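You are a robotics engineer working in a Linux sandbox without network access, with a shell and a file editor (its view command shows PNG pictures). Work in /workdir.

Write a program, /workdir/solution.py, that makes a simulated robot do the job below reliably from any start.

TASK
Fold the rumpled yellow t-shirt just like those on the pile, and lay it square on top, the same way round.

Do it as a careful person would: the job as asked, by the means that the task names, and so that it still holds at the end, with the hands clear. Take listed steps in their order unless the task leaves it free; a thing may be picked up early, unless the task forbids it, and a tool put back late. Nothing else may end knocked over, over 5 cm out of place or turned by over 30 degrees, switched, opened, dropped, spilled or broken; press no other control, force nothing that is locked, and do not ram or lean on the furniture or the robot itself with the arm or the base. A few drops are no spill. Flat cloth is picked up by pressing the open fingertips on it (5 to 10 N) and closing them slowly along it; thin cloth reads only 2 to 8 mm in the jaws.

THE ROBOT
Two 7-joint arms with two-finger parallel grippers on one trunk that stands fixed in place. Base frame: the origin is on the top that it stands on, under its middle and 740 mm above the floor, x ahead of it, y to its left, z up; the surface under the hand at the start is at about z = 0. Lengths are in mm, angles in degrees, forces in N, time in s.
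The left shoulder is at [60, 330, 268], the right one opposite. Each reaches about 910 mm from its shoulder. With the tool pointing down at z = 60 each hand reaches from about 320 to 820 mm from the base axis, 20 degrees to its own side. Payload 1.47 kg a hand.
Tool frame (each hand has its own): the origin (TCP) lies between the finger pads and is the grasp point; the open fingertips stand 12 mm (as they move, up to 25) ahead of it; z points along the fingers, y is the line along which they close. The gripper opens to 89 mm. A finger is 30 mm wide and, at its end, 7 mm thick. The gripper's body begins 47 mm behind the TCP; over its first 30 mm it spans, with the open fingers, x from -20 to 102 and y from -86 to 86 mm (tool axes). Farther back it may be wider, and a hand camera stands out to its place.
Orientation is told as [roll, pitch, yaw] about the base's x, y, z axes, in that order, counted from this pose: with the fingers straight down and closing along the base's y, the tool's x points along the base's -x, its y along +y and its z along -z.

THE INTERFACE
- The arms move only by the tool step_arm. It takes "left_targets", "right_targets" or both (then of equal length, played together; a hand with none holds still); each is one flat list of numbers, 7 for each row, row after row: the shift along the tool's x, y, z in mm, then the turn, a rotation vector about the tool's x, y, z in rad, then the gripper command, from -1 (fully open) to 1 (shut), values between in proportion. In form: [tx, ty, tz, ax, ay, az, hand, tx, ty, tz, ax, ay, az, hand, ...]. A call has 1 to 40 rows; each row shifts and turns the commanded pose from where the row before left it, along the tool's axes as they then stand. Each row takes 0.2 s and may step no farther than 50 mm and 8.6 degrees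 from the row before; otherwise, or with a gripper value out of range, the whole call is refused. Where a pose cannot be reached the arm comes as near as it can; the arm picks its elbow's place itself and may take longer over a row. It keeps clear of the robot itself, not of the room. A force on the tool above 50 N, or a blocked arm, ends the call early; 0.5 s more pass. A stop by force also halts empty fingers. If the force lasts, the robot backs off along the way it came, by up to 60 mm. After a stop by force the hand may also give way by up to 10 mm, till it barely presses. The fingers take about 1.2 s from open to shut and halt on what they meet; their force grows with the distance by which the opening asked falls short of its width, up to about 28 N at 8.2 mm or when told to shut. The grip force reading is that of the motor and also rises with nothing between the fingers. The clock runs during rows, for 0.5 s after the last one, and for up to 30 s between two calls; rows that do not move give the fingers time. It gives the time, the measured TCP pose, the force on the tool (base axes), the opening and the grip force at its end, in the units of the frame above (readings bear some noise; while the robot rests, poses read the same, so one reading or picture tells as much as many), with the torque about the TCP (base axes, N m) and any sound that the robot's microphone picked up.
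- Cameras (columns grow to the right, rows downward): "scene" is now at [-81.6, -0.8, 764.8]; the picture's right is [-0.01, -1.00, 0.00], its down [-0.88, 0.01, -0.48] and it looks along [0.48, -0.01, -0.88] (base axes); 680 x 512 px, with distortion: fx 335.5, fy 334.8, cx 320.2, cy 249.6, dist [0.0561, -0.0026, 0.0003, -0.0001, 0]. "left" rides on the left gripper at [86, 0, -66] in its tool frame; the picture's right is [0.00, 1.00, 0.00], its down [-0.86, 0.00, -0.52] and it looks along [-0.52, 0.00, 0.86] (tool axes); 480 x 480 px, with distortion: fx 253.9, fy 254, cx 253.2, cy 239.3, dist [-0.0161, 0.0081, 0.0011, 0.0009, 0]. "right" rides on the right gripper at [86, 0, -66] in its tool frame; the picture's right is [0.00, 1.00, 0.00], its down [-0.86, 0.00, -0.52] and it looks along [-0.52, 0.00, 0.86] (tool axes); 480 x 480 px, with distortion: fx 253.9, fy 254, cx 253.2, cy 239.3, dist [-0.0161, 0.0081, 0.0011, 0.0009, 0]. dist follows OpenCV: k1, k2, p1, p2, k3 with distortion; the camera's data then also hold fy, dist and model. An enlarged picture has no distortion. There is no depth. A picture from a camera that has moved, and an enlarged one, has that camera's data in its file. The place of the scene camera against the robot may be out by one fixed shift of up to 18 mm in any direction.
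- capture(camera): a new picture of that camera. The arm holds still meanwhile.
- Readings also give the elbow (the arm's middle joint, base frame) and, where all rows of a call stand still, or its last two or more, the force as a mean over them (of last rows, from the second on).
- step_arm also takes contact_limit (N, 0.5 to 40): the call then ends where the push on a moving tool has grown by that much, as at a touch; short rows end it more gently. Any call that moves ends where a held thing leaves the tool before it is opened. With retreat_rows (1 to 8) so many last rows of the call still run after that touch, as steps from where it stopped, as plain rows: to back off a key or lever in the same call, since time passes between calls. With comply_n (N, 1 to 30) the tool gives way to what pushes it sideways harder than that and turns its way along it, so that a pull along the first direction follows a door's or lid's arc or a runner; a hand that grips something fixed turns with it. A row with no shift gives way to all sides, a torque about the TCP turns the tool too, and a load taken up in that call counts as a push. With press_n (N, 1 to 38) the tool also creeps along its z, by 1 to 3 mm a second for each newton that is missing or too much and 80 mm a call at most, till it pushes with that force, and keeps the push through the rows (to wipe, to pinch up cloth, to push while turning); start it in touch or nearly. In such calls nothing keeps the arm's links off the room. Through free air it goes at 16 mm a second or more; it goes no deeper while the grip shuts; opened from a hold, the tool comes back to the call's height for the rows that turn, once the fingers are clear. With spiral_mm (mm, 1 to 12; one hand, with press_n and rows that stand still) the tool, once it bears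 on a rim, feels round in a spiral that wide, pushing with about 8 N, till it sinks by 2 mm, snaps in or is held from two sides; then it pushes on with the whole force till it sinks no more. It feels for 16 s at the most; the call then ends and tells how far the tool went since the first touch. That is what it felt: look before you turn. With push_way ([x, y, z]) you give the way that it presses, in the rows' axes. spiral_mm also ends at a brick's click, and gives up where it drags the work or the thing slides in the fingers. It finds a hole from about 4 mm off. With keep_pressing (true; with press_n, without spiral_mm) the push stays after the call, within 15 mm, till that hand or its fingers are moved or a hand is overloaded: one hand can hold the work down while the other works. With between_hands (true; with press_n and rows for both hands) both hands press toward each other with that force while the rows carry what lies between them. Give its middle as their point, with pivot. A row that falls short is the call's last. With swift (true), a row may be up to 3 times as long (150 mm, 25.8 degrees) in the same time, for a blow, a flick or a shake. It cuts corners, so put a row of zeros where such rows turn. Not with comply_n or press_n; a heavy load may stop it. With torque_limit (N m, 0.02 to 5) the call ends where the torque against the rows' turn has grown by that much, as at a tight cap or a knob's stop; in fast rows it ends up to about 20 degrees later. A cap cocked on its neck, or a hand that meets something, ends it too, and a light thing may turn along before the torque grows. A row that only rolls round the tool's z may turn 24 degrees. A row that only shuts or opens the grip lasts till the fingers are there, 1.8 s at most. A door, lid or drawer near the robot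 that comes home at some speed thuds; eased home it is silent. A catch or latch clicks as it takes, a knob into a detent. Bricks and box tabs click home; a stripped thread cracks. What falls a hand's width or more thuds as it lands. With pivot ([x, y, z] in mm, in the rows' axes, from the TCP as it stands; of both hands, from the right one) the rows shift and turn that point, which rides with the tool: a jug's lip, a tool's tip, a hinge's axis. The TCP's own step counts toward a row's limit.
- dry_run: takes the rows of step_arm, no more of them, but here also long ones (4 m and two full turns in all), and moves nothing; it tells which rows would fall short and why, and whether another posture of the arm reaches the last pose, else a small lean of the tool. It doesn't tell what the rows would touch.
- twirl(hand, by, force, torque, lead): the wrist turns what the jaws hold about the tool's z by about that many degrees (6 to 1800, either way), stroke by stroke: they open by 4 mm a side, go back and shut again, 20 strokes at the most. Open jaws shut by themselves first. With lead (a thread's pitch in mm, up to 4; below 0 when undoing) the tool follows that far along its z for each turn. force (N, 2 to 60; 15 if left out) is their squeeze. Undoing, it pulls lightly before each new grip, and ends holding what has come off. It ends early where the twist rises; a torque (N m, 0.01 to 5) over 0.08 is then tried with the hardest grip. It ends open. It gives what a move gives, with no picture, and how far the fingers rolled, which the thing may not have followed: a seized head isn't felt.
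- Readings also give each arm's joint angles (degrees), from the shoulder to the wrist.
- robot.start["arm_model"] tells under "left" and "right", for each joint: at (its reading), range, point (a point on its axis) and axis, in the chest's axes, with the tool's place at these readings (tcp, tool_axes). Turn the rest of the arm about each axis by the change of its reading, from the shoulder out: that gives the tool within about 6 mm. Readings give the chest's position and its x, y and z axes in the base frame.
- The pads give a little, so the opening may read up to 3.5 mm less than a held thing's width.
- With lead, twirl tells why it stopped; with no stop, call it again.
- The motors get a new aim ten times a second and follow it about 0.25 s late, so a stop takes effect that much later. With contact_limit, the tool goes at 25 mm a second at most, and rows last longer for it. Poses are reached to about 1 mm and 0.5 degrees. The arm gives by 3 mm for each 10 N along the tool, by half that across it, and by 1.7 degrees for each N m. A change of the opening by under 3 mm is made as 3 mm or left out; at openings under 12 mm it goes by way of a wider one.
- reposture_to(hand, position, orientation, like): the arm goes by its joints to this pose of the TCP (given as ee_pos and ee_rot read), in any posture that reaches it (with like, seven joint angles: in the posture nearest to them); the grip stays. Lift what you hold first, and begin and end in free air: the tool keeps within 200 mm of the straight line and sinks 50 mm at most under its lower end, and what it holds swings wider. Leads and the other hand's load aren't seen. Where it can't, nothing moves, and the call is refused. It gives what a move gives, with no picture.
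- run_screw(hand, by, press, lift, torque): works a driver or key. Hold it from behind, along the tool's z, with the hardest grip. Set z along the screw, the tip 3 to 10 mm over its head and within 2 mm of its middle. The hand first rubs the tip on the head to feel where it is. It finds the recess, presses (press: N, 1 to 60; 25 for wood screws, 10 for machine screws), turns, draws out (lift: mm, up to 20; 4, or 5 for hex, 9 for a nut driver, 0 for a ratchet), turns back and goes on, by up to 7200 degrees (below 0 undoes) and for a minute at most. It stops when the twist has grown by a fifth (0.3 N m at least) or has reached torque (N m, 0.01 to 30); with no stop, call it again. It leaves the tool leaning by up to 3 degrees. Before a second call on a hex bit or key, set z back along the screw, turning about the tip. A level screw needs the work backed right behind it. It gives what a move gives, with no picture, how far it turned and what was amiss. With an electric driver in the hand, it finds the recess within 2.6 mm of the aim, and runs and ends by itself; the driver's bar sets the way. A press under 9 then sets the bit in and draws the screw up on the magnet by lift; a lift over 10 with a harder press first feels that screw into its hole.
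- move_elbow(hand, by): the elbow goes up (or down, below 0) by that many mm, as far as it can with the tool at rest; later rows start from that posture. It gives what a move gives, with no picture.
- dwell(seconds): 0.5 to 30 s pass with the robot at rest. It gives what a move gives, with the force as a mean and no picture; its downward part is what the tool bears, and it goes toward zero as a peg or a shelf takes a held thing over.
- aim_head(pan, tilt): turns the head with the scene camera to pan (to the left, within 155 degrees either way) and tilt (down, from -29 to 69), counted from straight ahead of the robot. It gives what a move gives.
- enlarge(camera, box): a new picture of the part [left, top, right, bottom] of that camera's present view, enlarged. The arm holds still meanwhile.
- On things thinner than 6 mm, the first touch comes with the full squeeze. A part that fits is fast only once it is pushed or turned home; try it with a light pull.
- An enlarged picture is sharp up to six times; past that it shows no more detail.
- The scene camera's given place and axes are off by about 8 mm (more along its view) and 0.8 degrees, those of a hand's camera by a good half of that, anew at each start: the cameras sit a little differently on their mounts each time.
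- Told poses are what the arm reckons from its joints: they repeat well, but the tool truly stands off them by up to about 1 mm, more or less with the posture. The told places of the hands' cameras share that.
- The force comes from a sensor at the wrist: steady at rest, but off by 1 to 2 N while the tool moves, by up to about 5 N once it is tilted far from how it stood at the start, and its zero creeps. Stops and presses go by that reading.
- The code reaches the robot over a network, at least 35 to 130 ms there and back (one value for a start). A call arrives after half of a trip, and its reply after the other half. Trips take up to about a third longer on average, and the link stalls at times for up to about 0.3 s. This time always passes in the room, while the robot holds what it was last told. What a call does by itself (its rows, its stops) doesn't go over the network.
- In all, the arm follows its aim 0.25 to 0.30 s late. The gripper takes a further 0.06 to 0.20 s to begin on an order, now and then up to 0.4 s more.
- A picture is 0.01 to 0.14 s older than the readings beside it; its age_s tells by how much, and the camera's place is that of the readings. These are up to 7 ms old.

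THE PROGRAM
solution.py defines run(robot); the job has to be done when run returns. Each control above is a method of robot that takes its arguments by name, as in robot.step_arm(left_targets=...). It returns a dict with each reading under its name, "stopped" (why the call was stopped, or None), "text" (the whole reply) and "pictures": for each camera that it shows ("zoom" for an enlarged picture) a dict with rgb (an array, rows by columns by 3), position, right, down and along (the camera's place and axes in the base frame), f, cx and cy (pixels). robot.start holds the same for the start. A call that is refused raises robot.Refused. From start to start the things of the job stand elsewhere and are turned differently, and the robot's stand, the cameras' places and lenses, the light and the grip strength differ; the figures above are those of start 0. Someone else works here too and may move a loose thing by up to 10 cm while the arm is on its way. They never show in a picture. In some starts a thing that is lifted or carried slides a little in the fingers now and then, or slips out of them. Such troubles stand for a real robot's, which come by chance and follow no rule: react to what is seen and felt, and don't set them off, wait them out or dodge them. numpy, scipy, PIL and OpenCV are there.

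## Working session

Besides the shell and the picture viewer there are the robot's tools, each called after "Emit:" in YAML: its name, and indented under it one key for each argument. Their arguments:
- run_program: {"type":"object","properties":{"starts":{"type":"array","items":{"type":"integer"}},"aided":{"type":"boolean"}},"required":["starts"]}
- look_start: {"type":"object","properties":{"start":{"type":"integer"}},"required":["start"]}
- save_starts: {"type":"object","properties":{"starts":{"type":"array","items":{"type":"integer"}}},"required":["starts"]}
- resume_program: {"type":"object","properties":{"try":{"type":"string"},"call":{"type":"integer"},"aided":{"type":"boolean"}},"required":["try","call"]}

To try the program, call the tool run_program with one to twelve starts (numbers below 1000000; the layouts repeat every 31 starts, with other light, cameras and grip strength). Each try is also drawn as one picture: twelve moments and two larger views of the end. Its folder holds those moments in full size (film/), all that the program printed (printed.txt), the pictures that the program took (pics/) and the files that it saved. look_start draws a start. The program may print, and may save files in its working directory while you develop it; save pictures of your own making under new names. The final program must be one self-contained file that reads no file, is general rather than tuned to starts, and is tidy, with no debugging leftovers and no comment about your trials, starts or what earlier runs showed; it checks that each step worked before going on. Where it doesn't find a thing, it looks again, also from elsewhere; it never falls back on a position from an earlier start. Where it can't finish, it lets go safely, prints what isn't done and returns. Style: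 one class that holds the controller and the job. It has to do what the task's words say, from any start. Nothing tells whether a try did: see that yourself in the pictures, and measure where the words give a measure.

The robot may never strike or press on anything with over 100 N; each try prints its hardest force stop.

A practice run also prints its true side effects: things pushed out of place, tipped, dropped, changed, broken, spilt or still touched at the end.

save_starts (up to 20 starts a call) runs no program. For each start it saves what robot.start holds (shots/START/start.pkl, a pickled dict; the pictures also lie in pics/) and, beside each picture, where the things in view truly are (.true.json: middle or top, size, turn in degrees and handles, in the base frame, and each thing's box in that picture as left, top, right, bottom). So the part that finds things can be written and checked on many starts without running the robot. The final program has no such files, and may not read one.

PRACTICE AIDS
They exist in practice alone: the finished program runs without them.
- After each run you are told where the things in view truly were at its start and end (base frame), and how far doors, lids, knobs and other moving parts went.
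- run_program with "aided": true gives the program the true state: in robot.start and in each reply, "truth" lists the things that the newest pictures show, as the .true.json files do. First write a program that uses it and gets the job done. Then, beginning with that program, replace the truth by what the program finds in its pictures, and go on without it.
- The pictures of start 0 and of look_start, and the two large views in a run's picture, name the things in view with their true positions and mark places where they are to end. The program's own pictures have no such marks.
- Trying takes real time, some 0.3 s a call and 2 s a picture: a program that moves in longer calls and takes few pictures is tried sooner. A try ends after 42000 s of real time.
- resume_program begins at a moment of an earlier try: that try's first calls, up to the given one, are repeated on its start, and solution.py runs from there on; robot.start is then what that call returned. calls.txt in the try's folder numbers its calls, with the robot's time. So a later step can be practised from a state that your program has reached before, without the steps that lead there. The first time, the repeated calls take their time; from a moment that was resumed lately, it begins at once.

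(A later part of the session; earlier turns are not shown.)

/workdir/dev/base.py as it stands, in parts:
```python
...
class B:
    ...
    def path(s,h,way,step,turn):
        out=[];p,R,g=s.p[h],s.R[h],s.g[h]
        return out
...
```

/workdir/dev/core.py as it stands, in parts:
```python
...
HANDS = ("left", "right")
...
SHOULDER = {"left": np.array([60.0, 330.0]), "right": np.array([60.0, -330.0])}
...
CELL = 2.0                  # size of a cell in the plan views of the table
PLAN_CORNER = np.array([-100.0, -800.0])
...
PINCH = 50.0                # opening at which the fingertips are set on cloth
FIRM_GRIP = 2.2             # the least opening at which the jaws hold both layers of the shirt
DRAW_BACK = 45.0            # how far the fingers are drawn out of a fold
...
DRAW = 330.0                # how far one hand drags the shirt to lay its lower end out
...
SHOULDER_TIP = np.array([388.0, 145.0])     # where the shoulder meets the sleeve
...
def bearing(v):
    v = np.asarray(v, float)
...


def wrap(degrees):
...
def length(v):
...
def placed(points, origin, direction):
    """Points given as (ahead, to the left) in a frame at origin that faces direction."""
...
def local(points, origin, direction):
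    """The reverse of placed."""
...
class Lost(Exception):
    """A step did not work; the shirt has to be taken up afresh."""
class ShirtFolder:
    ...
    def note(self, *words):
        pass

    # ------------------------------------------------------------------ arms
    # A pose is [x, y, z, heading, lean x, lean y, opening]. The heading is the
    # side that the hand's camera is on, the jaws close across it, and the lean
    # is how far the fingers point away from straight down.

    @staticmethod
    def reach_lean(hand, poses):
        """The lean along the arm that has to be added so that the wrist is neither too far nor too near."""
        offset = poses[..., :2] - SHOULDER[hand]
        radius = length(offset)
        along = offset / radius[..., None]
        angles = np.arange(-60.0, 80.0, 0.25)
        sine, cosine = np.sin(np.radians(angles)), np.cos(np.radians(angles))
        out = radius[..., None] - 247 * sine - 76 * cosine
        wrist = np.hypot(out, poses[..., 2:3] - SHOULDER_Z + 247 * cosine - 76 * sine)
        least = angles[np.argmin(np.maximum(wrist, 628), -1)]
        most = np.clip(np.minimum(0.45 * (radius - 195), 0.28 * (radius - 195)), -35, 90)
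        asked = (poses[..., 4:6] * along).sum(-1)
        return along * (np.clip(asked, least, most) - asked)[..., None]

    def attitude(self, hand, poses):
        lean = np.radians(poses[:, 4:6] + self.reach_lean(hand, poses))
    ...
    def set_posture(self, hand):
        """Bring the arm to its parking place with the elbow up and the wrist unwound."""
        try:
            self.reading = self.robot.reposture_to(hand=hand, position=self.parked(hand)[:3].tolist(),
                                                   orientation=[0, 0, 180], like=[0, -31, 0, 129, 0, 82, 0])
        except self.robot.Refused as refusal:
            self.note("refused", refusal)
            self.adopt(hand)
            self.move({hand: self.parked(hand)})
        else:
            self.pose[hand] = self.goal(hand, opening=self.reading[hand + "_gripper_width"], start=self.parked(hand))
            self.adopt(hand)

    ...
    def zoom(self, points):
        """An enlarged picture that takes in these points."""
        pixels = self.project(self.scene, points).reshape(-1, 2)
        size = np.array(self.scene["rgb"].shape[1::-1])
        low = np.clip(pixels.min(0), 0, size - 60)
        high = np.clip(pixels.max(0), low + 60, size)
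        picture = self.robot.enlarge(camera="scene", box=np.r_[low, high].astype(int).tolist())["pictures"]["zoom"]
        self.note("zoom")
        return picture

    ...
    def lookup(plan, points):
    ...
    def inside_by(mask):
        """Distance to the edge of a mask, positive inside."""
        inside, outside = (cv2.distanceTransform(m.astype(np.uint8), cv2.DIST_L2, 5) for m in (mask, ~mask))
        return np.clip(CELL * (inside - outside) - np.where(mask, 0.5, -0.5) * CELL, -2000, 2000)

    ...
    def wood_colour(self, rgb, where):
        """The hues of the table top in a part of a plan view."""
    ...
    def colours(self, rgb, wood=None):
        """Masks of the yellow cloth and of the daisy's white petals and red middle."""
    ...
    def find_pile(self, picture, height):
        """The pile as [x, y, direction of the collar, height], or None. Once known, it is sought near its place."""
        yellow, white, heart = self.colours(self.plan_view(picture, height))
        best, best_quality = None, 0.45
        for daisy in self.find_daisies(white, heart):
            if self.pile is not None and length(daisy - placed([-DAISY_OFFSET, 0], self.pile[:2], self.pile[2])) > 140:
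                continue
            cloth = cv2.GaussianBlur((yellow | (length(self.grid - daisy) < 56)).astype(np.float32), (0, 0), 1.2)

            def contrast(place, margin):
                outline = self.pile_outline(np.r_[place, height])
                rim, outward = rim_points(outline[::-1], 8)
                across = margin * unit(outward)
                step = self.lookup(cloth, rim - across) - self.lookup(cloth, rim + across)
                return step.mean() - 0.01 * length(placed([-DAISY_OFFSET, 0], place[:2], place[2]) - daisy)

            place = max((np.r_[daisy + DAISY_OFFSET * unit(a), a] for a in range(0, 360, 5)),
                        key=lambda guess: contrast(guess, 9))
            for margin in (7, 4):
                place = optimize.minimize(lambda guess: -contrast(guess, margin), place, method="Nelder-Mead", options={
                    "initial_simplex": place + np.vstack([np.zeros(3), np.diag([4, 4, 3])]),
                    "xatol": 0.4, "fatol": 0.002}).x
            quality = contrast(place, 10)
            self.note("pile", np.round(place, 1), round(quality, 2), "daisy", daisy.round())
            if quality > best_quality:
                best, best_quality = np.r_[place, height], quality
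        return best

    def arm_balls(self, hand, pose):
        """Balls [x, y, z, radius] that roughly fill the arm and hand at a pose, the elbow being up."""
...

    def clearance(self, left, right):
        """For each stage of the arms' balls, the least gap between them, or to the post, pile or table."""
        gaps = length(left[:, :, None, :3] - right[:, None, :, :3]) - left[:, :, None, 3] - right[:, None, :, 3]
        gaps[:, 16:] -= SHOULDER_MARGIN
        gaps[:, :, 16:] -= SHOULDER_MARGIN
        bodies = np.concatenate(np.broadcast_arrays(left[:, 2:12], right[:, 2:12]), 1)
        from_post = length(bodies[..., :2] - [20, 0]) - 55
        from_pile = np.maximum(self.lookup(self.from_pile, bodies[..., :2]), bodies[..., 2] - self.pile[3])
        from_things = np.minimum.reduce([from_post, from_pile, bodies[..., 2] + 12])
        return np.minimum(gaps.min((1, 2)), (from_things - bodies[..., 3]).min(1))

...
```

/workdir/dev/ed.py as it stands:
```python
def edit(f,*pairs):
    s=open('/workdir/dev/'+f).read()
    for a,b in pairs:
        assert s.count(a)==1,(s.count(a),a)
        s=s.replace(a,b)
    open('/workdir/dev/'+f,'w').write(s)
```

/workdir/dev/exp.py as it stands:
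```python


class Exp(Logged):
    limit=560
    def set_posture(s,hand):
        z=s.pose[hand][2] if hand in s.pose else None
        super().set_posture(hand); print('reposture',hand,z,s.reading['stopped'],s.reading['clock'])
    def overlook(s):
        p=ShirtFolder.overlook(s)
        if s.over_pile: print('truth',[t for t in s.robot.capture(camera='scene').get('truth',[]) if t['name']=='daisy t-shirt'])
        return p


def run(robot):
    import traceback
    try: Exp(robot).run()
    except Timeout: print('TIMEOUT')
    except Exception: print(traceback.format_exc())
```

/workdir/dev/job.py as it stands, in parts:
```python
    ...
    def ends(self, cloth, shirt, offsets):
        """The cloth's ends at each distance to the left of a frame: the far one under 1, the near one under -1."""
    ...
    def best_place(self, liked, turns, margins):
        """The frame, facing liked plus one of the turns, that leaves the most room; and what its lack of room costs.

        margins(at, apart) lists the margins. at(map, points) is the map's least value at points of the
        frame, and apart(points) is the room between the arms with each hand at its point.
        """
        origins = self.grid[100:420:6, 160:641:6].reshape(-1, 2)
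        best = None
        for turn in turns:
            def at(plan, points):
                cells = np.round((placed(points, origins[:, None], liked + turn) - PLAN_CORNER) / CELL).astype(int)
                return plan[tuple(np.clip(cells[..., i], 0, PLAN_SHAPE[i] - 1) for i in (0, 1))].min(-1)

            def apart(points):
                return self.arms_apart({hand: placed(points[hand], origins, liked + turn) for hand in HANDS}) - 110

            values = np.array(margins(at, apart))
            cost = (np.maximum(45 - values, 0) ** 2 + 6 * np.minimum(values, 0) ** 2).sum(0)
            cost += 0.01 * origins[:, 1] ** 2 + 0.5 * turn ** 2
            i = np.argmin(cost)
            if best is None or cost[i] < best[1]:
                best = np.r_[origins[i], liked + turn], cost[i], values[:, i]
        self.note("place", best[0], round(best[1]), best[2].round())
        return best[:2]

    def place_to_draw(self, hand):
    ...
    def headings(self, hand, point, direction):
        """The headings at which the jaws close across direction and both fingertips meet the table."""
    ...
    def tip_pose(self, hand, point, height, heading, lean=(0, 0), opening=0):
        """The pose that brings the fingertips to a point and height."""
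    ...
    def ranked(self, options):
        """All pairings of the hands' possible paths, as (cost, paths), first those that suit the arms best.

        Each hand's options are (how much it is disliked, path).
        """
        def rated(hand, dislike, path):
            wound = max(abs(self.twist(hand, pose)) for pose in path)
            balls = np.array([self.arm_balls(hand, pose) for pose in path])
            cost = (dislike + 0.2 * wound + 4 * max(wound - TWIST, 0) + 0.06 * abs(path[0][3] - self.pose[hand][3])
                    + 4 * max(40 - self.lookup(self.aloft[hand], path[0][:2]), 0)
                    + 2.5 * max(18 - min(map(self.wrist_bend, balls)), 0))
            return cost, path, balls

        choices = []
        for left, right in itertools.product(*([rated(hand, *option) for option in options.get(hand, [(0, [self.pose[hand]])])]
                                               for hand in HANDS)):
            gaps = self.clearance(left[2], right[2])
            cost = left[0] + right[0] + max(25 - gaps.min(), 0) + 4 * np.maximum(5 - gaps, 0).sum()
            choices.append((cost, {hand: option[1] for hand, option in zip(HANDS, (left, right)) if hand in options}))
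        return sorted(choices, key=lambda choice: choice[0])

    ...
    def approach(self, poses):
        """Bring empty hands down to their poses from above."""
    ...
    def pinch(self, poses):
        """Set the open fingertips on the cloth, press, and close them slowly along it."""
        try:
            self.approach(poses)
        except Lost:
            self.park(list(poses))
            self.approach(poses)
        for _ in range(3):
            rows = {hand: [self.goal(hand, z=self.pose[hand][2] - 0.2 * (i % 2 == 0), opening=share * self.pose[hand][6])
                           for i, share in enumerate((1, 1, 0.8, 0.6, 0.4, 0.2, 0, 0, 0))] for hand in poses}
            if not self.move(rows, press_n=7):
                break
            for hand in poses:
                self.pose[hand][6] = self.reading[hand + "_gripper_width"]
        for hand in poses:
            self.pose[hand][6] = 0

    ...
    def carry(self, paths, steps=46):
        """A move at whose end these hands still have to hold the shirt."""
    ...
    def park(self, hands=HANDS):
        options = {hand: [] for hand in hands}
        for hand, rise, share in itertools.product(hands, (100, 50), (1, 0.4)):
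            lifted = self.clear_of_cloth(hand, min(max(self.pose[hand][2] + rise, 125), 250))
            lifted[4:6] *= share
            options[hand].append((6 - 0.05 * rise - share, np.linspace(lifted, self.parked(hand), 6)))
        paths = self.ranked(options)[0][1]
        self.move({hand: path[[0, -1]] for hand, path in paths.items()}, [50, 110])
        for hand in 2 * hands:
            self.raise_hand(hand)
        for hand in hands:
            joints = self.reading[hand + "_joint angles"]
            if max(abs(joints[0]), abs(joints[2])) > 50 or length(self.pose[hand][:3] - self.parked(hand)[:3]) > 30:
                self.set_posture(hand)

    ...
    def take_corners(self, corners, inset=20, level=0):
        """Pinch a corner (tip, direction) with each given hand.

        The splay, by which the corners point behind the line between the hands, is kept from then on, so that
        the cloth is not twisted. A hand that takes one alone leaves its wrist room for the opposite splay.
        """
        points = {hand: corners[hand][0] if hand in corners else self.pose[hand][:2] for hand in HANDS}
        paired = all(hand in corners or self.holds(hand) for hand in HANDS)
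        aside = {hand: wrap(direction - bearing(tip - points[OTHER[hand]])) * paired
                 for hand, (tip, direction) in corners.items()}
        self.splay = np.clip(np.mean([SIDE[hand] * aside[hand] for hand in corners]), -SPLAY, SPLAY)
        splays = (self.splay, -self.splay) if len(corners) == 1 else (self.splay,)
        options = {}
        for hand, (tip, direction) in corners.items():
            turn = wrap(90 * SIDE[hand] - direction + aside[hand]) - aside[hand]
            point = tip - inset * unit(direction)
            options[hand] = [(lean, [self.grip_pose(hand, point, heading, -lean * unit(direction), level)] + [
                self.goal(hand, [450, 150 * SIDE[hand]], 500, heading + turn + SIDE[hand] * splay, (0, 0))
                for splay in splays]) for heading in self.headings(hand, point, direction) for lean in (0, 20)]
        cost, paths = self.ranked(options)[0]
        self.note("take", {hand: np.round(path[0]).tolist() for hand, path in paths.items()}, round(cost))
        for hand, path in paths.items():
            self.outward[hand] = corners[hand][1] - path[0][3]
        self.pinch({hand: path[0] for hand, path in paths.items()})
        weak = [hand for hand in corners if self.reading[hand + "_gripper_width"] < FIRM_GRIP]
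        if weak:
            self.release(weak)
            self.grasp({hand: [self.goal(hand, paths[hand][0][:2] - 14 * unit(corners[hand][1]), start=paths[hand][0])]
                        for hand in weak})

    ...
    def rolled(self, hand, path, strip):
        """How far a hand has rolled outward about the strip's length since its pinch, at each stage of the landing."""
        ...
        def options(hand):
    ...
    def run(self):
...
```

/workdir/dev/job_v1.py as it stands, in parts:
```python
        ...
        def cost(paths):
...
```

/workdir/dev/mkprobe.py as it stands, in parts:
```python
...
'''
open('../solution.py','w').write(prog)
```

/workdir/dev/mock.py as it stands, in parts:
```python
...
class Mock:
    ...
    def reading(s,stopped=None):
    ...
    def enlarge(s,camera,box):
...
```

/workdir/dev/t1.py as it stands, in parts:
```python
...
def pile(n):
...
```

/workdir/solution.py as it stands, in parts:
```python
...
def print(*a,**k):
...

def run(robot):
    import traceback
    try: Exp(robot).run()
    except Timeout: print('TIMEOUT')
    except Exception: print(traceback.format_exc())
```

```bash
cd /workdir/dev; cp core.py core_v9.py; cp job.py job_v9.py; cat > e31.py <<'E'
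from ed import edit
edit('core.py',
('''    def clearance(self, left, right):
        """For each stage of the arms' balls, the least gap between them, or to the post, pile or table."""
        gaps = length(left[:, :, None, :3] - right[:, None, :, :3]) - left[:, :, None, 3] - right[:, None, :, 3]
''','''    @staticmethod
    def gaps(left, right):
        """The gap between each ball of the left arm and each of the right one."""
        return length(left[..., None, :3] - right[..., None, :, :3]) - left[..., None, 3] - right[..., None, :, 3]

    def clearance(self, left, right):
        """For each stage of the arms' balls, the least gap between them, or to the post, pile or table."""
        gaps = self.gaps(left, right)
'''))
edit('job.py',
('''        try:
            self.approach(poses)
        except Lost:
            self.park(list(poses))
''','''        if self.gaps(*(self.arm_balls(hand, poses.get(hand, self.pose[hand])) for hand in HANDS)).min() < -8:
            raise Lost("the hands would be in each other's way")
        try:
            self.approach(poses)
        except Lost:
            if self.reading["stopped"]:
                raise
            self.park(list(poses))
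'''))
E
python3 e31.py; grep -n 'self.note' core.py job.py | cut -c1-170; sed -n 300,306p core.py
```

```text
core.py:254:            self.note("move", part, options)
core.py:270:        self.note("dry", text[:200], {hand: np.atleast_2d(path)[-1].round().tolist() for hand, path in paths.items()})
core.py:288:            self.note("refused", refusal)
core.py:337:        self.note("zoom")
core.py:396:        self.note("fingertip", hand, match.max(), row + 24 - 75, column + 26 - 75)
core.py:431:        self.note("calibration", np.round(fit.fun, 1), np.round(self.camera_error, 3))
core.py:481:            self.note("edge", direction, support, offset)
core.py:525:            self.note("pile", np.round(place, 1), round(quality, 2), "daisy", daisy.round())
core.py:663:        self.note("hanging", round(length(b - a)), a[2] - heights[cloth].min(), radius)
job.py:57:            self.note("hem?", a, b.round(), flaws.round(2))
job.py:70:        self.note("look", picture)
job.py:98:        self.note("pile picture", picture)
job.py:172:        self.note("place", best[0], round(best[1]), best[2].round())
job.py:422:        self.note("take", {hand: np.round(path[0]).tolist() for hand, path in paths.items()}, round(cost))
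job.py:591:            self.note("flat", shirt.round(), round(matched, 2), width, hem, daisy.sum() * CELL ** 2, place, by_hem)
job.py:644:        self.note("tuck", side, stations, crease.round())
job.py:656:        self.note("edge", side, edge.astype(int).tolist(), np.polyval(line, CREASE_ENDS).round())
job.py:672:        self.note("strip", strip.round(1), (left - right).round(), round(half), place, daisy.sum() * CELL ** 2,
job.py:734:        self.note("rolled", round(width), {hand: self.rolled(hand, path, strip).round() for hand, path in paths.items()})
job.py:740:        self.note("carried")
job.py:760:        self.note("pile picture", picture)
job.py:776:        self.note("survey", reach.round().tolist(), len(points) * CELL ** 2, points.sum(0) / max(len(points), 1))
job.py:785:        self.note("laid", overhang.round(), jut.round(), shift.round())
    # --------------------------------------------------------------- cameras

    def project(self, picture, points, error=None):
        """Where points of the base frame show in a picture; its camera's error is the scene camera's unless given."""
        error = self.camera_error if error is None else error
        axes = np.array([picture["right"], picture["down"], picture["along"]], float)
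        axes = axes @ Rotation.from_rotvec(error[3:]).as_matrix().T
```

```bash
cd /workdir/dev; cat > final.py <<'E'
import ast,sys
src=open('core.py').read()+open('job.py').read()
L=src.split('\n'); kill=set()
for n in ast.walk(ast.parse(src)):
    if isinstance(n,ast.Expr) and isinstance(n.value,ast.Call) and getattr(n.value.func,'attr','')=='note': kill|=set(range(n.lineno-1,n.end_lineno))
    if isinstance(n,ast.FunctionDef) and n.name=='note': kill|=set(range(n.lineno-1,n.end_lineno+1))
s='\n'.join(l for i,l in enumerate(L) if i not in kill)
for a,b in [("except self.robot.Refused as refusal:","except self.robot.Refused:"),
 ("best = np.r_[origins[i], liked + turn], cost[i], values[:, i]","best = np.r_[origins[i], liked + turn], cost[i]"),
 ("        return best[:2]\n","        return best\n"),
 ("        cost, paths = self.ranked(options)[0]\n","        paths = self.ranked(options)[0][1]\n"),
 ("""        picture = self.robot.enlarge(camera="scene", box=np.r_[low, high].astype(int).tolist())["pictures"]["zoom"]
        return picture""","""        return self.robot.enlarge(camera="scene", box=np.r_[low, high].astype(int).tolist())["pictures"]["zoom"]"""),
 ]:
    assert s.count(a)==1,a
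    s=s.replace(a,b)
s=s.rstrip('\n')+'\n\n\ndef run(robot):\n    ShirtFolder(robot).run()\n'
open(sys.argv[1] if len(sys.argv)>1 else '../solution.py','w').write(s)
for i,l in enumerate(s.split('\n')):
    if len(l)>122: print(i+1,len(l),l.strip()[:100])
E
python3 final.py /tmp/fin.py; python3 -m pyflakes /tmp/fin.py 2>&1 | head; wc /tmp/fin.py
cat > /tmp/unused.py <<'E'
import ast,re,sys
s=open(sys.argv[1]).read(); t=ast.parse(s)
for n in t.body:
    if isinstance(n,ast.Assign):
        for x in n.targets:
            if len(re.findall(r'\b'+x.id+r'\b',s))<2: print('const',x.id)
for f in ast.walk(t):
    if isinstance(f,ast.FunctionDef):
        if len(re.findall(r'\b'+f.name+r'\b',s))<2: print('def',f.name)
        st={n.id for n in ast.walk(f) if isinstance(n,ast.Name) and isinstance(n.ctx,ast.Store)}|{a.arg for a in f.args.args}
        ld={n.id for n in ast.walk(f) if isinstance(n,ast.Name) and isinstance(n.ctx,ast.Load)}
        if st-ld-{'_','self'}: print(f.name,st-ld-{'_','self'})
for a in set(re.findall(r'self\.(\w+) =',s)):
    if len(re.findall(r'self\.'+a+r'\b',s))<3: print('attr',a)
E
python3 /tmp/unused.py /tmp/fin.py
```

```text
107 123 return polygon[side] + sides[side] * (1 - (ends[side] - way) / length(sides)[side])[:, None], bearin
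927 127 for left, right in itertools.product(*([rated(hand, *option) for option in options.get(hand, [(0, [s
1013 124 goal = self.goal(hand, placed(shift, pose[:2], bearing(pose[:2] - SHOULDER[hand])), 230, lean=share 
1087 125 end = np.clip(self.ends(cloth, shirt, [side * SHOULDER_TIP[1]])[1][0], SHOULDER_TIP[0] - 20, SHOULDE
1111 125 hand = max(HANDS, key=lambda hand: min(self.lookup(self.aloft[hand], tip), 40) - 0.02 * length(tip -
1124 123 self.carry({hand: [self.goal(hand, placed([x, 0], start, direction), z) for x, z in ((15, 490), (DRA
1351 124 tilts = local(path[[0, -1], 4:6] + self.reach_lean(hand, path[[0, -1]]), 0, np.array([strip[2], pile
1352 124 options.append((3.5 * np.abs(self.rolled(hand, path, strip) - roll).max() + 4 * abs(tilts[0]) + abs(
1361 124 [self.tip_pose(hand, point, self.pile[3] + rise, heading, opening=80) for point in points for rise i
1406 123 yellow, white, heart = self.colours(plan, self.wood_colour(plan, near & (self.from_pile > 30) & (sel
python3.13: No module named pyflakes
 1461  9751 80399 /tmp/fin.py
def __init__
attr pile_grips
```

```bash
cd /workdir/dev; awk 'length>120 && !/self.note/{print FILENAME":"FNR": "$0}' core.py job.py
```

```text
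core.py:62: # The fingertips' way as they draw the doubled shirt over the pile: ahead of its middle, over its top, share of the lean.
core.py:107:     return polygon[side] + sides[side] * (1 - (ends[side] - way) / length(sides)[side])[:, None], bearing(sides)[side] + 90
core.py:586:                 cv2.ellipse(mask, tuple(int(c) for c in (centre - PLAN_CORNER)[::-1] / CELL), axes, angle, 0, 360, 1, -1)
job.py:7:         return {1: across[::-1][inside[:, ::-1].argmax(1)] * inside.any(1), -1: across[inside.argmax(1)] * inside.any(1)}
job.py:55:             skew = max(abs(abs(wrap(direction - bearing(a + b - 2 * tip))) - 133) for tip, direction in corners.values())
job.py:280:         for left, right in itertools.product(*([rated(hand, *option) for option in options.get(hand, [(0, [self.pose[hand]])])]
job.py:322:             rows = {hand: [self.goal(hand, z=self.pose[hand][2] - 0.2 * (i % 2 == 0), opening=share * self.pose[hand][6])
job.py:366:             goal = self.goal(hand, placed(shift, pose[:2], bearing(pose[:2] - SHOULDER[hand])), 230, lean=share * pose[4:6])
job.py:441:             end = np.clip(self.ends(cloth, shirt, [side * SHOULDER_TIP[1]])[1][0], SHOULDER_TIP[0] - 20, SHOULDER_TIP[0] + 8)
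job.py:465:         hand = max(HANDS, key=lambda hand: min(self.lookup(self.aloft[hand], tip), 40) - 0.02 * length(tip - SHOULDER[hand]))
job.py:478:         self.carry({hand: [self.goal(hand, placed([x, 0], start, direction), z) for x, z in ((15, 490), (DRAW, 250))]}, 36)
job.py:702:         for heading, spread, last in itertools.product(self.headings(hand, point, strip[2] + 90), (2, 12, 20, 28, 36, 44),
job.py:710:             tilts = local(path[[0, -1], 4:6] + self.reach_lean(hand, path[[0, -1]]), 0, np.array([strip[2], pile[2]]))[:, 0]
job.py:711:             options.append((3.5 * np.abs(self.rolled(hand, path, strip) - roll).max() + 4 * abs(tilts[0]) + abs(spread - 12)
job.py:720:              [self.tip_pose(hand, point, self.pile[3] + rise, heading, opening=80) for point in points for rise in (65, 0)])
job.py:768:         yellow, white, heart = self.colours(plan, self.wood_colour(plan, near & (self.from_pile > 30) & (self.table > 60)))
```

```bash
cd /workdir/dev; cat > e32.py <<'E'
from ed import edit
edit('core.py',
("# The fingertips' way as they draw the doubled shirt over the pile: ahead of its middle, over its top, share of the lean.",
 "# The fingertips' way as they draw the doubled shirt onto the pile: ahead of its middle, over its top, share of lean."),
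("""    return polygon[side] + sides[side] * (1 - (ends[side] - way) / length(sides)[side])[:, None], bearing(sides)[side] + 90
""","""    share = 1 - (ends[side] - way) / length(sides)[side]
    return polygon[side] + sides[side] * share[:, None], bearing(sides)[side] + 90
"""),
("""                cv2.ellipse(mask, tuple(int(c) for c in (centre - PLAN_CORNER)[::-1] / CELL), axes, angle, 0, 360, 1, -1)
""","""                cell = tuple(int(c) for c in (centre - PLAN_CORNER)[::-1] / CELL)
                cv2.ellipse(mask, cell, axes, angle, 0, 360, 1, -1)
"""))
edit('job.py',
("""        return {1: across[::-1][inside[:, ::-1].argmax(1)] * inside.any(1), -1: across[inside.argmax(1)] * inside.any(1)}
""","""        return {side: across[::-side][inside[:, ::-side].argmax(1)] * inside.any(1) for side in (1, -1)}
"""),
("""            skew = max(abs(abs(wrap(direction - bearing(a + b - 2 * tip))) - 133) for tip, direction in corners.values())
""","""            skew = max(abs(abs(wrap(direction - bearing(a + b - 2 * tip))) - 133)
                       for tip, direction in corners.values())
"""),
("""        choices = []
        for left, right in itertools.product(*([rated(hand, *option) for option in options.get(hand, [(0, [self.pose[hand]])])]
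                                               for hand in HANDS)):
""","""        ratings = [[rated(hand, *option) for option in options.get(hand, [(0, [self.pose[hand]])])] for hand in HANDS]
        choices = []
        for left, right in itertools.product(*ratings):
"""),
("""            rows = {hand: [self.goal(hand, z=self.pose[hand][2] - 0.2 * (i % 2 == 0), opening=share * self.pose[hand][6])
                           for i, share in enumerate((1, 1, 0.8, 0.6, 0.4, 0.2, 0, 0, 0))] for hand in poses}
""","""            rows = {hand: [self.goal(hand, z=self.pose[hand][2] - dip, opening=share * self.pose[hand][6])
                           for dip, share in zip(itertools.cycle((0.2, 0)), CLOSING)] for hand in poses}
"""),
("""            goal = self.goal(hand, placed(shift, pose[:2], bearing(pose[:2] - SHOULDER[hand])), 230, lean=share * pose[4:6])
""","""            point = placed(shift, pose[:2], bearing(pose[:2] - SHOULDER[hand]))
            goal = self.goal(hand, point, 230, lean=share * pose[4:6])
"""),
("""            end = np.clip(self.ends(cloth, shirt, [side * SHOULDER_TIP[1]])[1][0], SHOULDER_TIP[0] - 20, SHOULDER_TIP[0] + 8)
            corners[hand] = placed([end, side * SHOULDER_TIP[1]], shirt[:2], shirt[2]), shirt[2] + 45 * side
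""","""            along, across = SHOULDER_TIP * [1, side]
            end = np.clip(self.ends(cloth, shirt, [across])[1][0], along - 20, along + 8)
            corners[hand] = placed([end, across], shirt[:2], shirt[2]), shirt[2] + 45 * side
"""),
("""        hand = max(HANDS, key=lambda hand: min(self.lookup(self.aloft[hand], tip), 40) - 0.02 * length(tip - SHOULDER[hand]))
""","""        hand = max(HANDS, key=lambda hand:
                   min(self.lookup(self.aloft[hand], tip), 40) - 0.02 * length(tip - SHOULDER[hand]))
"""),
("""        self.carry({hand: [self.goal(hand, placed([x, 0], start, direction), z) for x, z in ((15, 490), (DRAW, 250))]}, 36)
""","""        drag = [self.goal(hand, placed([x, 0], start, direction), z) for x, z in ((15, 490), (DRAW, 250))]
        self.carry({hand: drag}, 36)
"""),
("""        for heading, spread, last in itertools.product(self.headings(hand, point, strip[2] + 90), (2, 12, 20, 28, 36, 44),
                                                       (35, 20, 5, -10, -25)):
""","""        for heading, spread, last in itertools.product(self.headings(hand, point, strip[2] + 90),
                                                       (2, 12, 20, 28, 36, 44), (35, 20, 5, -10, -25)):
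"""),
("""            tilts = local(path[[0, -1], 4:6] + self.reach_lean(hand, path[[0, -1]]), 0, np.array([strip[2], pile[2]]))[:, 0]
            options.append((3.5 * np.abs(self.rolled(hand, path, strip) - roll).max() + 4 * abs(tilts[0]) + abs(spread - 12)
                            + 0.6 * (35 - tilts[1]) + 0.3 * abs(last - tilts[1]), path))
""","""            leans = path[[0, -1], 4:6] + self.reach_lean(hand, path[[0, -1]])
            tilts = local(leans, 0, np.array([strip[2], pile[2]]))[:, 0]
            options.append((3.5 * np.abs(self.rolled(hand, path, strip) - roll).max() + 4 * abs(tilts[0])
                            + abs(spread - 12) + 0.6 * (35 - tilts[1]) + 0.3 * abs(last - tilts[1]), path))
"""),
("""             [self.tip_pose(hand, point, self.pile[3] + rise, heading, opening=80) for point in points for rise in (65, 0)])
""","""             [self.tip_pose(hand, point, self.pile[3] + rise, heading, opening=80)
              for point in points for rise in (65, 0)])
"""),
("""        yellow, white, heart = self.colours(plan, self.wood_colour(plan, near & (self.from_pile > 30) & (self.table > 60)))
""","""        wood = self.wood_colour(plan, near & (self.from_pile > 30) & (self.table > 60))
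        yellow, white, heart = self.colours(plan, wood)
"""))
edit('core.py',("""FIRM_GRIP = 2.2 ""","""CLOSING = (1, 1, 0.8, 0.6, 0.4, 0.2, 0, 0, 0)       # the share of that opening that is left, row by row
FIRM_GRIP = 2.2 """))
E
python3 e32.py; python3 final.py /tmp/fin.py; awk 'length>120' /tmp/fin.py | wc -l; python3 /tmp/unused.py /tmp/fin.py; grep -n -i 'note\|truth\|trial\|run [0-9]\|start [0-9]\|open(' /tmp/fin.py | cut -c1-150
cat core.py job.py log.py exp.py > ../solution.py; (timeout 500 python3 m2.py 8 f 2>&1 | tail -25 | cut -c1-150)
```

```text
0
def __init__
attr pile_grips
636:            trials = np.dstack([placed([-300, 0], middles, directions), directions])
637:            scores = score(trials)
638:            frames = trials[np.arange(len(frames)), scores.argmax(1)]
[178.00285578   0.30899279  -0.25      ] 1.0 8236
False
step 0.0
lost the hands would be in each other's way
step 0.0
step 0.0
step 2.1
(array([375.76666515,  -0.76015945,  -0.52383804]), np.float64(177.00000000000006))
step 0.0
lost the hands would be in each other's way
step 1.7
step 0.0
lost a pinch caught nothing
step 0.0
step 0.0
step 0.4
step 0.1
65.80000000000027 0
```

```bash
cd /workdir/dev; for n in 2 4; do timeout 280 python3 m2.py $n f 2>&1 | tail -25 | cut -c1-150 | tr '\n' '|' & done; wait
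```

```text
[181.01142308   1.61796065  -0.5       ] 0.7571428571428571 8212|lost a pinch caught nothing|step 0.8|lost a pinch caught nothing|step 0.6|step 0.1|lost a pinch caught nothing|step 0.2|(array([ 3.78947033e+02,  9.59521253e-02, -5.46342165e-01]), np.float64(177.0))|step 0.0|lost a pinch caught nothing|step 1.8|step 0.0|lost a pinch caught nothing|step 0.1|step 0.0|step 0.4|step 0.1|77.20000000000036 0|[186.45937112   5.49454551  -1.5       ] 0.7590905675828399 8340|lost a pinch caught nothing|step 0.8|lost a pinch caught nothing|step 0.2|step 0.0|lost a pinch caught nothing|step 0.2|(array([383.92373129,   0.48419515,  -1.51053231]), np.float64(177.06375000000003))|step 0.0|lost the shirt's front does not lie smooth on top|step 3.0|step 0.0|step 1.2|step 0.0|step 0.4|step 0.1|110.20000000000051 0|
```

```bash
cd /workdir/dev; python3 final.py; cp ../solution.py final_v10.py; timeout 500 python3 m2.py 4 2>&1 | tail -5 | cut -c1-200; tail -32 ../solution.py
```

```text
<string>:364: RuntimeWarning: overflow encountered in multiply
Starting over: the shirt's front does not lie smooth on top.
Starting over: the shirt's front does not lie smooth on top.
The shirt is not folded on the pile: the shirt is not in sight.
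336.9999999999932 0
        for hand in HANDS:
            self.set_posture(hand)
        self.aim(0)
        self.calibrate()
        self.move({hand: self.parked(hand) for hand in HANDS}, 110)
        self.find_table(self.capture())
        self.locate_pile()

    def work(self):
        self.prepare()
        for _ in range(ATTEMPTS):
            try:
                self.stack(*self.tuck_sides(*self.spread()))
                return
            except Lost as trouble:
                print(f"Starting over: {trouble}.")
                self.put_down()
            if self.reading["clock"] > LAST_START:
                break
        raise GiveUp("it could not be folded neatly")

    def run(self):
        try:
            self.work()
        except (GiveUp, self.robot.Refused) as reason:
            print(f"The shirt is not folded on the pile: {reason}.")
            if any(self.holds(hand) for hand in self.pose):
                self.put_down()


def run(robot):
    ShirtFolder(robot).run()
```

```bash
cd /workdir/dev; cat > e33.py <<'E'
from ed import edit
edit('core.py',("        return np.clip(CELL * (inside - outside) - np.where(mask, 0.5, -0.5) * CELL, -2000, 2000)","        return CELL * (np.clip(inside - outside, -1000, 1000) - np.where(mask, 0.5, -0.5))"))
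E
python3 e33.py; python3 final.py; cp ../solution.py final_v10.py; timeout 500 python3 m2.py 3 2>&1 | tail -5 | cut -c1-200; md5sum ../solution.py
```

```text
Starting over: the shirt's front does not lie smooth on top.
Starting over: the folded sides did not leave an even strip.
Starting over: the shirt's front does not lie smooth on top.
The shirt is not folded on the pile: the shirt is not in sight.
624.2000000000058 0
46bdfeb0545865c56a386e00dca87a71  ../solution.py
```

Emit:
run_program:
  starts: [372,373,374,375,376,377,378,379,380,381,382,383]
  aided: false

```text
start 372: the program ran to its end; ended at 230 s after 109 calls; force stops 0; side effects: none; picture: runs/025_start372/film.png
truly, at the start (base frame, mm): daisy t-shirt middle [276.0, -11.0, 26.0], its own corners (two of the hem, then the upper outer ends) [[295.0, -12.0, 1.0], [245.0, 32.0, 1.0], [213.0, 60.0, 5.0], [361.0, -61.0, 1.0]], the middle of its top edge [240.0, 98.0, 1.0], 24% lying open; folded daisy t-shirt middle [280.0, -265.0, 52.0], turned -119.0 degrees; folded daisy t-shirt middle [285.0, -259.0, 31.0], turned -118.0 degrees; folded daisy t-shirt middle [277.0, -262.0, 10.0], turned -121.0 degrees
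truly, at the end (base frame, mm): daisy t-shirt middle [269.0, -256.0, 75.0], its own corners (two of the hem, then the upper outer ends) [[351.0, -237.0, 80.0], [309.0, -340.0, 71.0], [341.0, -230.0, 83.0], [294.0, -297.0, 75.0]], the middle of its top edge [371.0, -304.0, 64.0], 27% lying open; folded daisy t-shirt middle [280.0, -264.0, 52.0], turned -119.0 degrees; folded daisy t-shirt middle [285.0, -259.0, 31.0], turned -118.0 degrees; folded daisy t-shirt middle [277.0, -262.0, 10.0], turned -121.0 degrees

start 373: the program ran to its end; ended at 525 s after 241 calls; force stops 1, the hardest at 66 N; side effects: none; picture: runs/025_start373/film.png
truly, at the start (base frame, mm): daisy t-shirt middle [190.0, -10.0, 26.0], its own corners (two of the hem, then the upper outer ends) [[208.0, -5.0, 1.0], [148.0, 23.0, 1.0], [109.0, 41.0, 5.0], [286.0, -33.0, 1.0]], the middle of its top edge [125.0, 85.0, 1.0], 23% lying open; folded daisy t-shirt middle [518.0, -266.0, 52.0], turned -22.0 degrees; folded daisy t-shirt middle [518.0, -262.0, 31.0], turned -20.0 degrees; folded daisy t-shirt middle [521.0, -268.0, 10.0], turned -23.0 degrees
truly, at the end (base frame, mm): daisy t-shirt middle [540.0, -268.0, 74.0], its own corners (two of the hem, then the upper outer ends) [[575.0, -148.0, 66.0], [650.0, -260.0, 68.0], [550.0, -198.0, 76.0], [600.0, -259.0, 77.0]], the middle of its top edge [623.0, -200.0, 64.0], 27% lying open; folded daisy t-shirt middle [550.0, -265.0, 52.0], turned -50.0 degrees; folded daisy t-shirt middle [543.0, -256.0, 31.0], turned -45.0 degrees; folded daisy t-shirt middle [544.0, -266.0, 10.0], turned -47.0 degrees
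Starting over: a hand did not get to its place.
Starting over: a pinch caught nothing.
Starting over: stopped in row 34 (right hand): the force on the tool passed its limit at 66 N (the readings are from after the stop); the commanded pose is now the measured one.

start 374: the program ran to its end; ended at 212 s after 93 calls; force stops 0; side effects: none; picture: runs/025_start374/film.png
truly, at the start (base frame, mm): daisy t-shirt middle [269.0, 144.0, 26.0], its own corners (two of the hem, then the upper outer ends) [[285.0, 133.0, 1.0], [268.0, 198.0, 1.0], [257.0, 239.0, 5.0], [312.0, 55.0, 1.0]], the middle of its top edge [301.0, 255.0, 1.0], 24% lying open; folded daisy t-shirt middle [302.0, -238.0, 52.0], turned -59.0 degrees; folded daisy t-shirt middle [303.0, -235.0, 31.0], turned -58.0 degrees; folded daisy t-shirt middle [302.0, -244.0, 10.0], turned -61.0 degrees
truly, at the end (base frame, mm): daisy t-shirt middle [291.0, -248.0, 76.0], its own corners (two of the hem, then the upper outer ends) [[345.0, -158.0, 65.0], [417.0, -258.0, 71.0], [313.0, -184.0, 80.0], [327.0, -256.0, 71.0]], the middle of its top edge [384.0, -189.0, 65.0], 27% lying open; folded daisy t-shirt middle [302.0, -238.0, 52.0], turned -59.0 degrees; folded daisy t-shirt middle [303.0, -235.0, 31.0], turned -58.0 degrees; folded daisy t-shirt middle [302.0, -244.0, 10.0], turned -61.0 degrees

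start 375: the program ran to its end; ended at 515 s after 229 calls; force stops 0; side effects: none; picture: runs/025_start375/film.png
truly, at the start (base frame, mm): daisy t-shirt middle [295.0, -15.0, 26.0], its own corners (two of the hem, then the upper outer ends) [[313.0, -21.0, 1.0], [277.0, 35.0, 1.0], [253.0, 71.0, 5.0], [364.0, -86.0, 1.0]], the middle of its top edge [290.0, 100.0, 1.0], 24% lying open; folded daisy t-shirt middle [302.0, -350.0, 52.0], turned -87.0 degrees; folded daisy t-shirt middle [309.0, -342.0, 31.0], turned -86.0 degrees; folded daisy t-shirt middle [304.0, -350.0, 10.0], turned -88.0 degrees
truly, at the end (base frame, mm): daisy t-shirt middle [277.0, -347.0, 77.0], its own corners (two of the hem, then the upper outer ends) [[361.0, -315.0, 71.0], [333.0, -394.0, 75.0], [301.0, -315.0, 77.0], [326.0, -333.0, 74.0]], the middle of its top edge [392.0, -344.0, 70.0], 27% lying open; folded daisy t-shirt middle [301.0, -350.0, 52.0], turned -87.0 degrees; folded daisy t-shirt middle [309.0, -342.0, 31.0], turned -85.0 degrees; folded daisy t-shirt middle [304.0, -350.0, 10.0], turned -88.0 degrees
Starting over: the shirt does not lie square on the pile.

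start 376: the program ran to its end; ended at 733 s after 320 calls; force stops 0; side effects: none; picture: runs/025_start376/film.png
truly, at the start (base frame, mm): daisy t-shirt middle [327.0, 125.0, 26.0], its own corners (two of the hem, then the upper outer ends) [[345.0, 122.0, 1.0], [299.0, 171.0, 1.0], [270.0, 201.0, 5.0], [407.0, 68.0, 1.0]], the middle of its top edge [300.0, 237.0, 1.0], 24% lying open; folded daisy t-shirt middle [274.0, -212.0, 52.0], turned -94.0 degrees; folded daisy t-shirt middle [280.0, -210.0, 31.0], turned -93.0 degrees; folded daisy t-shirt middle [274.0, -218.0, 10.0], turned -96.0 degrees
truly, at the end (base frame, mm): daisy t-shirt middle [263.0, -216.0, 75.0], its own corners (two of the hem, then the upper outer ends) [[367.0, -165.0, 67.0], [322.0, -241.0, 74.0], [325.0, -175.0, 88.0], [326.0, -249.0, 77.0]], the middle of its top edge [374.0, -226.0, 64.0], 28% lying open; folded daisy t-shirt middle [274.0, -212.0, 52.0], turned -94.0 degrees; folded daisy t-shirt middle [280.0, -210.0, 31.0], turned -93.0 degrees; folded daisy t-shirt middle [274.0, -218.0, 10.0], turned -96.0 degrees
Starting over: the shirt does not lie square on the pile.
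Starting over: the shirt does not come to lie flat.

start 377: the program ran to its end; ended at 196 s after 89 calls; force stops 0; side effects: none; picture: runs/025_start377/film.png
truly, at the start (base frame, mm): daisy t-shirt middle [324.0, -53.0, 26.0], its own corners (two of the hem, then the upper outer ends) [[342.0, -56.0, 1.0], [299.0, -5.0, 1.0], [272.0, 27.0, 5.0], [401.0, -114.0, 1.0]], the middle of its top edge [304.0, 61.0, 1.0], 24% lying open; folded daisy t-shirt middle [318.0, -359.0, 52.0], turned -115.0 degrees; folded daisy t-shirt middle [323.0, -354.0, 31.0], turned -114.0 degrees; folded daisy t-shirt middle [316.0, -356.0, 10.0], turned -116.0 degrees
truly, at the end (base frame, mm): daisy t-shirt middle [308.0, -356.0, 76.0], its own corners (two of the hem, then the upper outer ends) [[373.0, -357.0, 83.0], [361.0, -412.0, 70.0], [347.0, -356.0, 75.0], [371.0, -371.0, 71.0]], the middle of its top edge [411.0, -405.0, 64.0], 29% lying open; folded daisy t-shirt middle [318.0, -359.0, 52.0], turned -115.0 degrees; folded daisy t-shirt middle [323.0, -354.0, 31.0], turned -114.0 degrees; folded daisy t-shirt middle [316.0, -356.0, 10.0], turned -116.0 degrees

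start 378: the program ran to its end; ended at 327 s after 139 calls; force stops 0; side effects: none; picture: runs/025_start378/film.png
truly, at the start (base frame, mm): daisy t-shirt middle [173.0, 52.0, 26.0], its own corners (two of the hem, then the upper outer ends) [[192.0, 56.0, 1.0], [131.0, 85.0, 1.0], [93.0, 102.0, 5.0], [269.0, 28.0, 1.0]], the middle of its top edge [109.0, 147.0, 1.0], 24% lying open; folded daisy t-shirt middle [515.0, -295.0, 52.0], turned -69.0 degrees; folded daisy t-shirt middle [515.0, -288.0, 31.0], turned -68.0 degrees; folded daisy t-shirt middle [511.0, -294.0, 10.0], turned -71.0 degrees
truly, at the end (base frame, mm): daisy t-shirt middle [505.0, -299.0, 76.0], its own corners (two of the hem, then the upper outer ends) [[568.0, -239.0, 68.0], [631.0, -331.0, 69.0], [529.0, -249.0, 84.0], [562.0, -298.0, 73.0]], the middle of its top edge [609.0, -276.0, 64.0], 28% lying open; folded daisy t-shirt middle [515.0, -295.0, 52.0], turned -69.0 degrees; folded daisy t-shirt middle [515.0, -288.0, 31.0], turned -68.0 degrees; folded daisy t-shirt middle [511.0, -294.0, 10.0], turned -71.0 degrees
Starting over: stopped in row 6 (left hand): the held thing left the tool; the commanded pose is now the measured one.

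start 379: the program ran to its end; ended at 375 s after 157 calls; force stops 0; side effects: none; picture: runs/025_start379/film.png
truly, at the start (base frame, mm): daisy t-shirt middle [272.0, 58.0, 26.0], its own corners (two of the hem, then the upper outer ends) [[289.0, 50.0, 1.0], [260.0, 110.0, 1.0], [242.0, 148.0, 5.0], [331.0, -21.0, 1.0]], the middle of its top edge [282.0, 173.0, 1.0], 24% lying open; folded daisy t-shirt middle [328.0, -267.0, 52.0], turned -109.0 degrees; folded daisy t-shirt middle [334.0, -266.0, 31.0], turned -108.0 degrees; folded daisy t-shirt middle [326.0, -268.0, 10.0], turned -110.0 degrees
truly, at the end (base frame, mm): daisy t-shirt middle [313.0, -258.0, 76.0], its own corners (two of the hem, then the upper outer ends) [[433.0, -205.0, 65.0], [378.0, -322.0, 78.0], [364.0, -269.0, 79.0], [360.0, -275.0, 70.0]], the middle of its top edge [416.0, -295.0, 64.0], 28% lying open; folded daisy t-shirt middle [328.0, -267.0, 52.0], turned -109.0 degrees; folded daisy t-shirt middle [333.0, -266.0, 31.0], turned -108.0 degrees; folded daisy t-shirt middle [326.0, -268.0, 10.0], turned -110.0 degrees

start 380: the program ran to its end; ended at 376 s after 157 calls; force stops 0; side effects: none; picture: runs/025_start380/film.png
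truly, at the start (base frame, mm): daisy t-shirt middle [329.0, 126.0, 26.0], its own corners (two of the hem, then the upper outer ends) [[310.0, 126.0, 1.0], [361.0, 83.0, 1.0], [393.0, 56.0, 5.0], [243.0, 174.0, 1.0]], the middle of its top edge [367.0, 17.0, 1.0], 24% lying open; folded daisy t-shirt middle [305.0, 484.0, 52.0], turned 111.0 degrees; folded daisy t-shirt middle [302.0, 481.0, 31.0], turned 112.0 degrees; folded daisy t-shirt middle [304.0, 486.0, 10.0], turned 110.0 degrees
truly, at the end (base frame, mm): daisy t-shirt middle [311.0, 483.0, 74.0], its own corners (two of the hem, then the upper outer ends) [[239.0, 382.0, 77.0], [194.0, 485.0, 73.0], [302.0, 427.0, 75.0], [253.0, 481.0, 68.0]], the middle of its top edge [213.0, 447.0, 68.0], 27% lying open; folded daisy t-shirt middle [305.0, 484.0, 52.0], turned 111.0 degrees; folded daisy t-shirt middle [302.0, 481.0, 31.0], turned 112.0 degrees; folded daisy t-shirt middle [304.0, 486.0, 10.0], turned 110.0 degrees
Starting over: a side did not go under.

start 381: the program ran to its end; ended at 315 s after 136 calls; force stops 0; side effects: none; picture: runs/025_start381/film.png
truly, at the start (base frame, mm): daisy t-shirt middle [379.0, -25.0, 26.0], its own corners (two of the hem, then the upper outer ends) [[396.0, -33.0, 1.0], [364.0, 26.0, 1.0], [343.0, 63.0, 5.0], [442.0, -101.0, 1.0]], the middle of its top edge [382.0, 90.0, 1.0], 24% lying open; folded daisy t-shirt middle [390.0, -361.0, 52.0], turned -65.0 degrees; folded daisy t-shirt middle [393.0, -359.0, 31.0], turned -64.0 degrees; folded daisy t-shirt middle [391.0, -366.0, 10.0], turned -66.0 degrees
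truly, at the end (base frame, mm): daisy t-shirt middle [384.0, -369.0, 74.0], its own corners (two of the hem, then the upper outer ends) [[454.0, -279.0, 67.0], [494.0, -363.0, 68.0], [445.0, -326.0, 69.0], [438.0, -371.0, 76.0]], the middle of its top edge [475.0, -325.0, 64.0], 28% lying open; folded daisy t-shirt middle [390.0, -361.0, 52.0], turned -65.0 degrees; folded daisy t-shirt middle [393.0, -359.0, 31.0], turned -64.0 degrees; folded daisy t-shirt middle [391.0, -366.0, 10.0], turned -66.0 degrees
Starting over: the shirt slipped out of the fingers.

start 382: the program ran to its end; ended at 842 s after 359 calls; force stops 0; side effects: none; picture: runs/025_start382/film.png
truly, at the start (base frame, mm): daisy t-shirt middle [311.0, 39.0, 26.0], its own corners (two of the hem, then the upper outer ends) [[323.0, 53.0, 1.0], [257.0, 42.0, 1.0], [216.0, 35.0, 5.0], [403.0, 73.0, 1.0]], the middle of its top edge [203.0, 80.0, 1.0], 24% lying open; folded daisy t-shirt middle [687.0, 127.0, 52.0], turned 5.0 degrees; folded daisy t-shirt middle [677.0, 134.0, 31.0], turned 6.0 degrees; folded daisy t-shirt middle [685.0, 129.0, 10.0], turned 4.0 degrees
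truly, at the end (base frame, mm): daisy t-shirt middle [686.0, 120.0, 74.0], its own corners (two of the hem, then the upper outer ends) [[619.0, 215.0, 74.0], [745.0, 217.0, 68.0], [650.0, 171.0, 78.0], [679.0, 181.0, 70.0]], the middle of its top edge [698.0, 230.0, 64.0], 29% lying open
Starting over: the shirt does not lie square on the pile.
Starting over: the shirt does not lie square on the pile.
Starting over: the shirt does not lie square on the pile.
The shirt is not folded on the pile: it could not be folded neatly.

start 383: the program ran to its end; ended at 205 s after 93 calls; force stops 0; side effects: none; picture: runs/025_start383/film.png
truly, at the start (base frame, mm): daisy t-shirt middle [328.0, -6.0, 26.0], its own corners (two of the hem, then the upper outer ends) [[314.0, 7.0, 1.0], [323.0, -60.0, 1.0], [329.0, -101.0, 5.0], [296.0, 87.0, 1.0]], the middle of its top edge [283.0, -112.0, 1.0], 24% lying open; folded daisy t-shirt middle [331.0, 433.0, 52.0], turned 117.0 degrees; folded daisy t-shirt middle [329.0, 430.0, 31.0], turned 118.0 degrees; folded daisy t-shirt middle [331.0, 439.0, 10.0], turned 115.0 degrees
truly, at the end (base frame, mm): daisy t-shirt middle [338.0, 437.0, 76.0], its own corners (two of the hem, then the upper outer ends) [[280.0, 349.0, 69.0], [236.0, 418.0, 72.0], [321.0, 379.0, 76.0], [277.0, 414.0, 77.0]], the middle of its top edge [238.0, 395.0, 64.0], 28% lying open; folded daisy t-shirt middle [331.0, 433.0, 52.0], turned 117.0 degrees; folded daisy t-shirt middle [329.0, 430.0, 31.0], turned 118.0 degrees; folded daisy t-shirt middle [331.0, 439.0, 10.0], turned 115.0 degrees
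```

```bash
cd /workdir; ls runs/025_start373; ls runs/025_start373/pics | tail -8; head -c 900 runs/025_start373/calls.txt; echo; cat dev/g7.py; f=$(ls runs/025_start373/pics/*left.json runs/025_start373/pics/*right.json | tail -1); cat $f | head -c 700
```

```text
calls.txt
film
film.png
pics
printed.txt
solution.py
254_scene.json
254_scene.png
255_zoom.json
255_zoom.png
257_right.json
257_right.png
278_right.json
278_right.png
1 3.5 s reposture_to
2 7.1 s reposture_to
3 8.3 s aim_head
4 8.4 s capture
5 10.5 s step_arm
6 10.6 s enlarge
7 12.1 s step_arm
8 12.2 s enlarge
9 13.5 s step_arm
10 13.5 s enlarge
11 15.9 s step_arm
12 15.9 s capture
13 16.2 s capture
14 16.4 s enlarge
15 16.6 s capture
16 16.8 s capture
17 16.9 s enlarge
18 19.4 s step_arm
19 23.8 s step_arm
20 26.8 s step_arm
21 29.9 s step_arm
22 30.0 s enlarge
23 32.7 s step_arm
24 36.7 s step_arm
25 40.0 s step_arm
26 43.7 s step_arm
27 43.7 s enlarge
28 49.8 s step_arm
29 49.9 s enlarge
30 51.5 s step_arm
31 54.2 s step_arm
32 58.6 s step_arm
33 61.2 s step_arm
34 63.5 s step_arm
35 63.5 s enlarge
36 70.2 s step_arm
37 70.2 s enlarge
38 71.8 s step_arm
39 74.3 s step_arm
40 75.6 s step_arm
41 75.7 s dry_run
42 75.7 s dry_run
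43 75.8 s dry_run
44 75.9 s dry_run
45 75.9 s dry_run
46 76.0 s dry_run
47 76.0 s dry_run
48 76.1 s dry_run
49 76.1 s dry_ru
"""g7.py cols k RUN... : bare / laid surveys from the hand camera"""
import sys,re,glob,pickle,numpy as np,cv2
exec(open('core.py').read()+open('job.py').read())
import ld
cols,k=int(sys.argv[1]),float(sys.argv[2]); ims=[]
for run in sys.argv[3:]:
  for r in sorted(glob.glob(f'../runs/{run}*')):
    L=open(r+'/log.txt').read()
    for m in re.finditer(r'dump (P\d+)\n(?:(?:t=|   |truth).*\n)*survey.*\n(laid.*)?',L):
        if not m[2]: continue
        s,d=ld.load(f'{r}/{m[1]}.pkl',ShirtFolder); s.camera_error=np.zeros(6)
        im,px=ld.top(s,d['pic'],s.pile[:2],150,z=73,k=k,ang=s.pile[2]); cv2.polylines(im,[px(placed(FOLDED_OUTLINE*PILE_SIZE,s.pile[:2],s.pile[2]))],True,(255,0,0),1)
        cv2.putText(im,r.split('start')[1]+m[1]+' '+re.sub(r'\. *',' ',m[2][5:]),(3,13),0,.42,(255,255,0),1); ims.append(cv2.resize(im,(int(300*k),)*2))
while len(ims)%cols: ims.append(ims[0]*0)
cv2.imwrite('/tmp/a.png',np.vstack([np.hstack(ims[i:i+cols]) for i in range(0,len(ims),cols)]))
{"position": [541.5, -269.1, 430.3], "right": [0.1298, -0.9915, -0.0025], "down": [-0.9514, -0.1252, 0.2816], "along": [-0.2796, -0.0342, -0.9595], "f": 253.9, "cx": 253.2, "cy": 239.3, "fy": 254.0, "dist": [-0.0161, 0.0081, 0.0011, 0.0009, 0], "model": "radial", "age_s": 0.105}
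```

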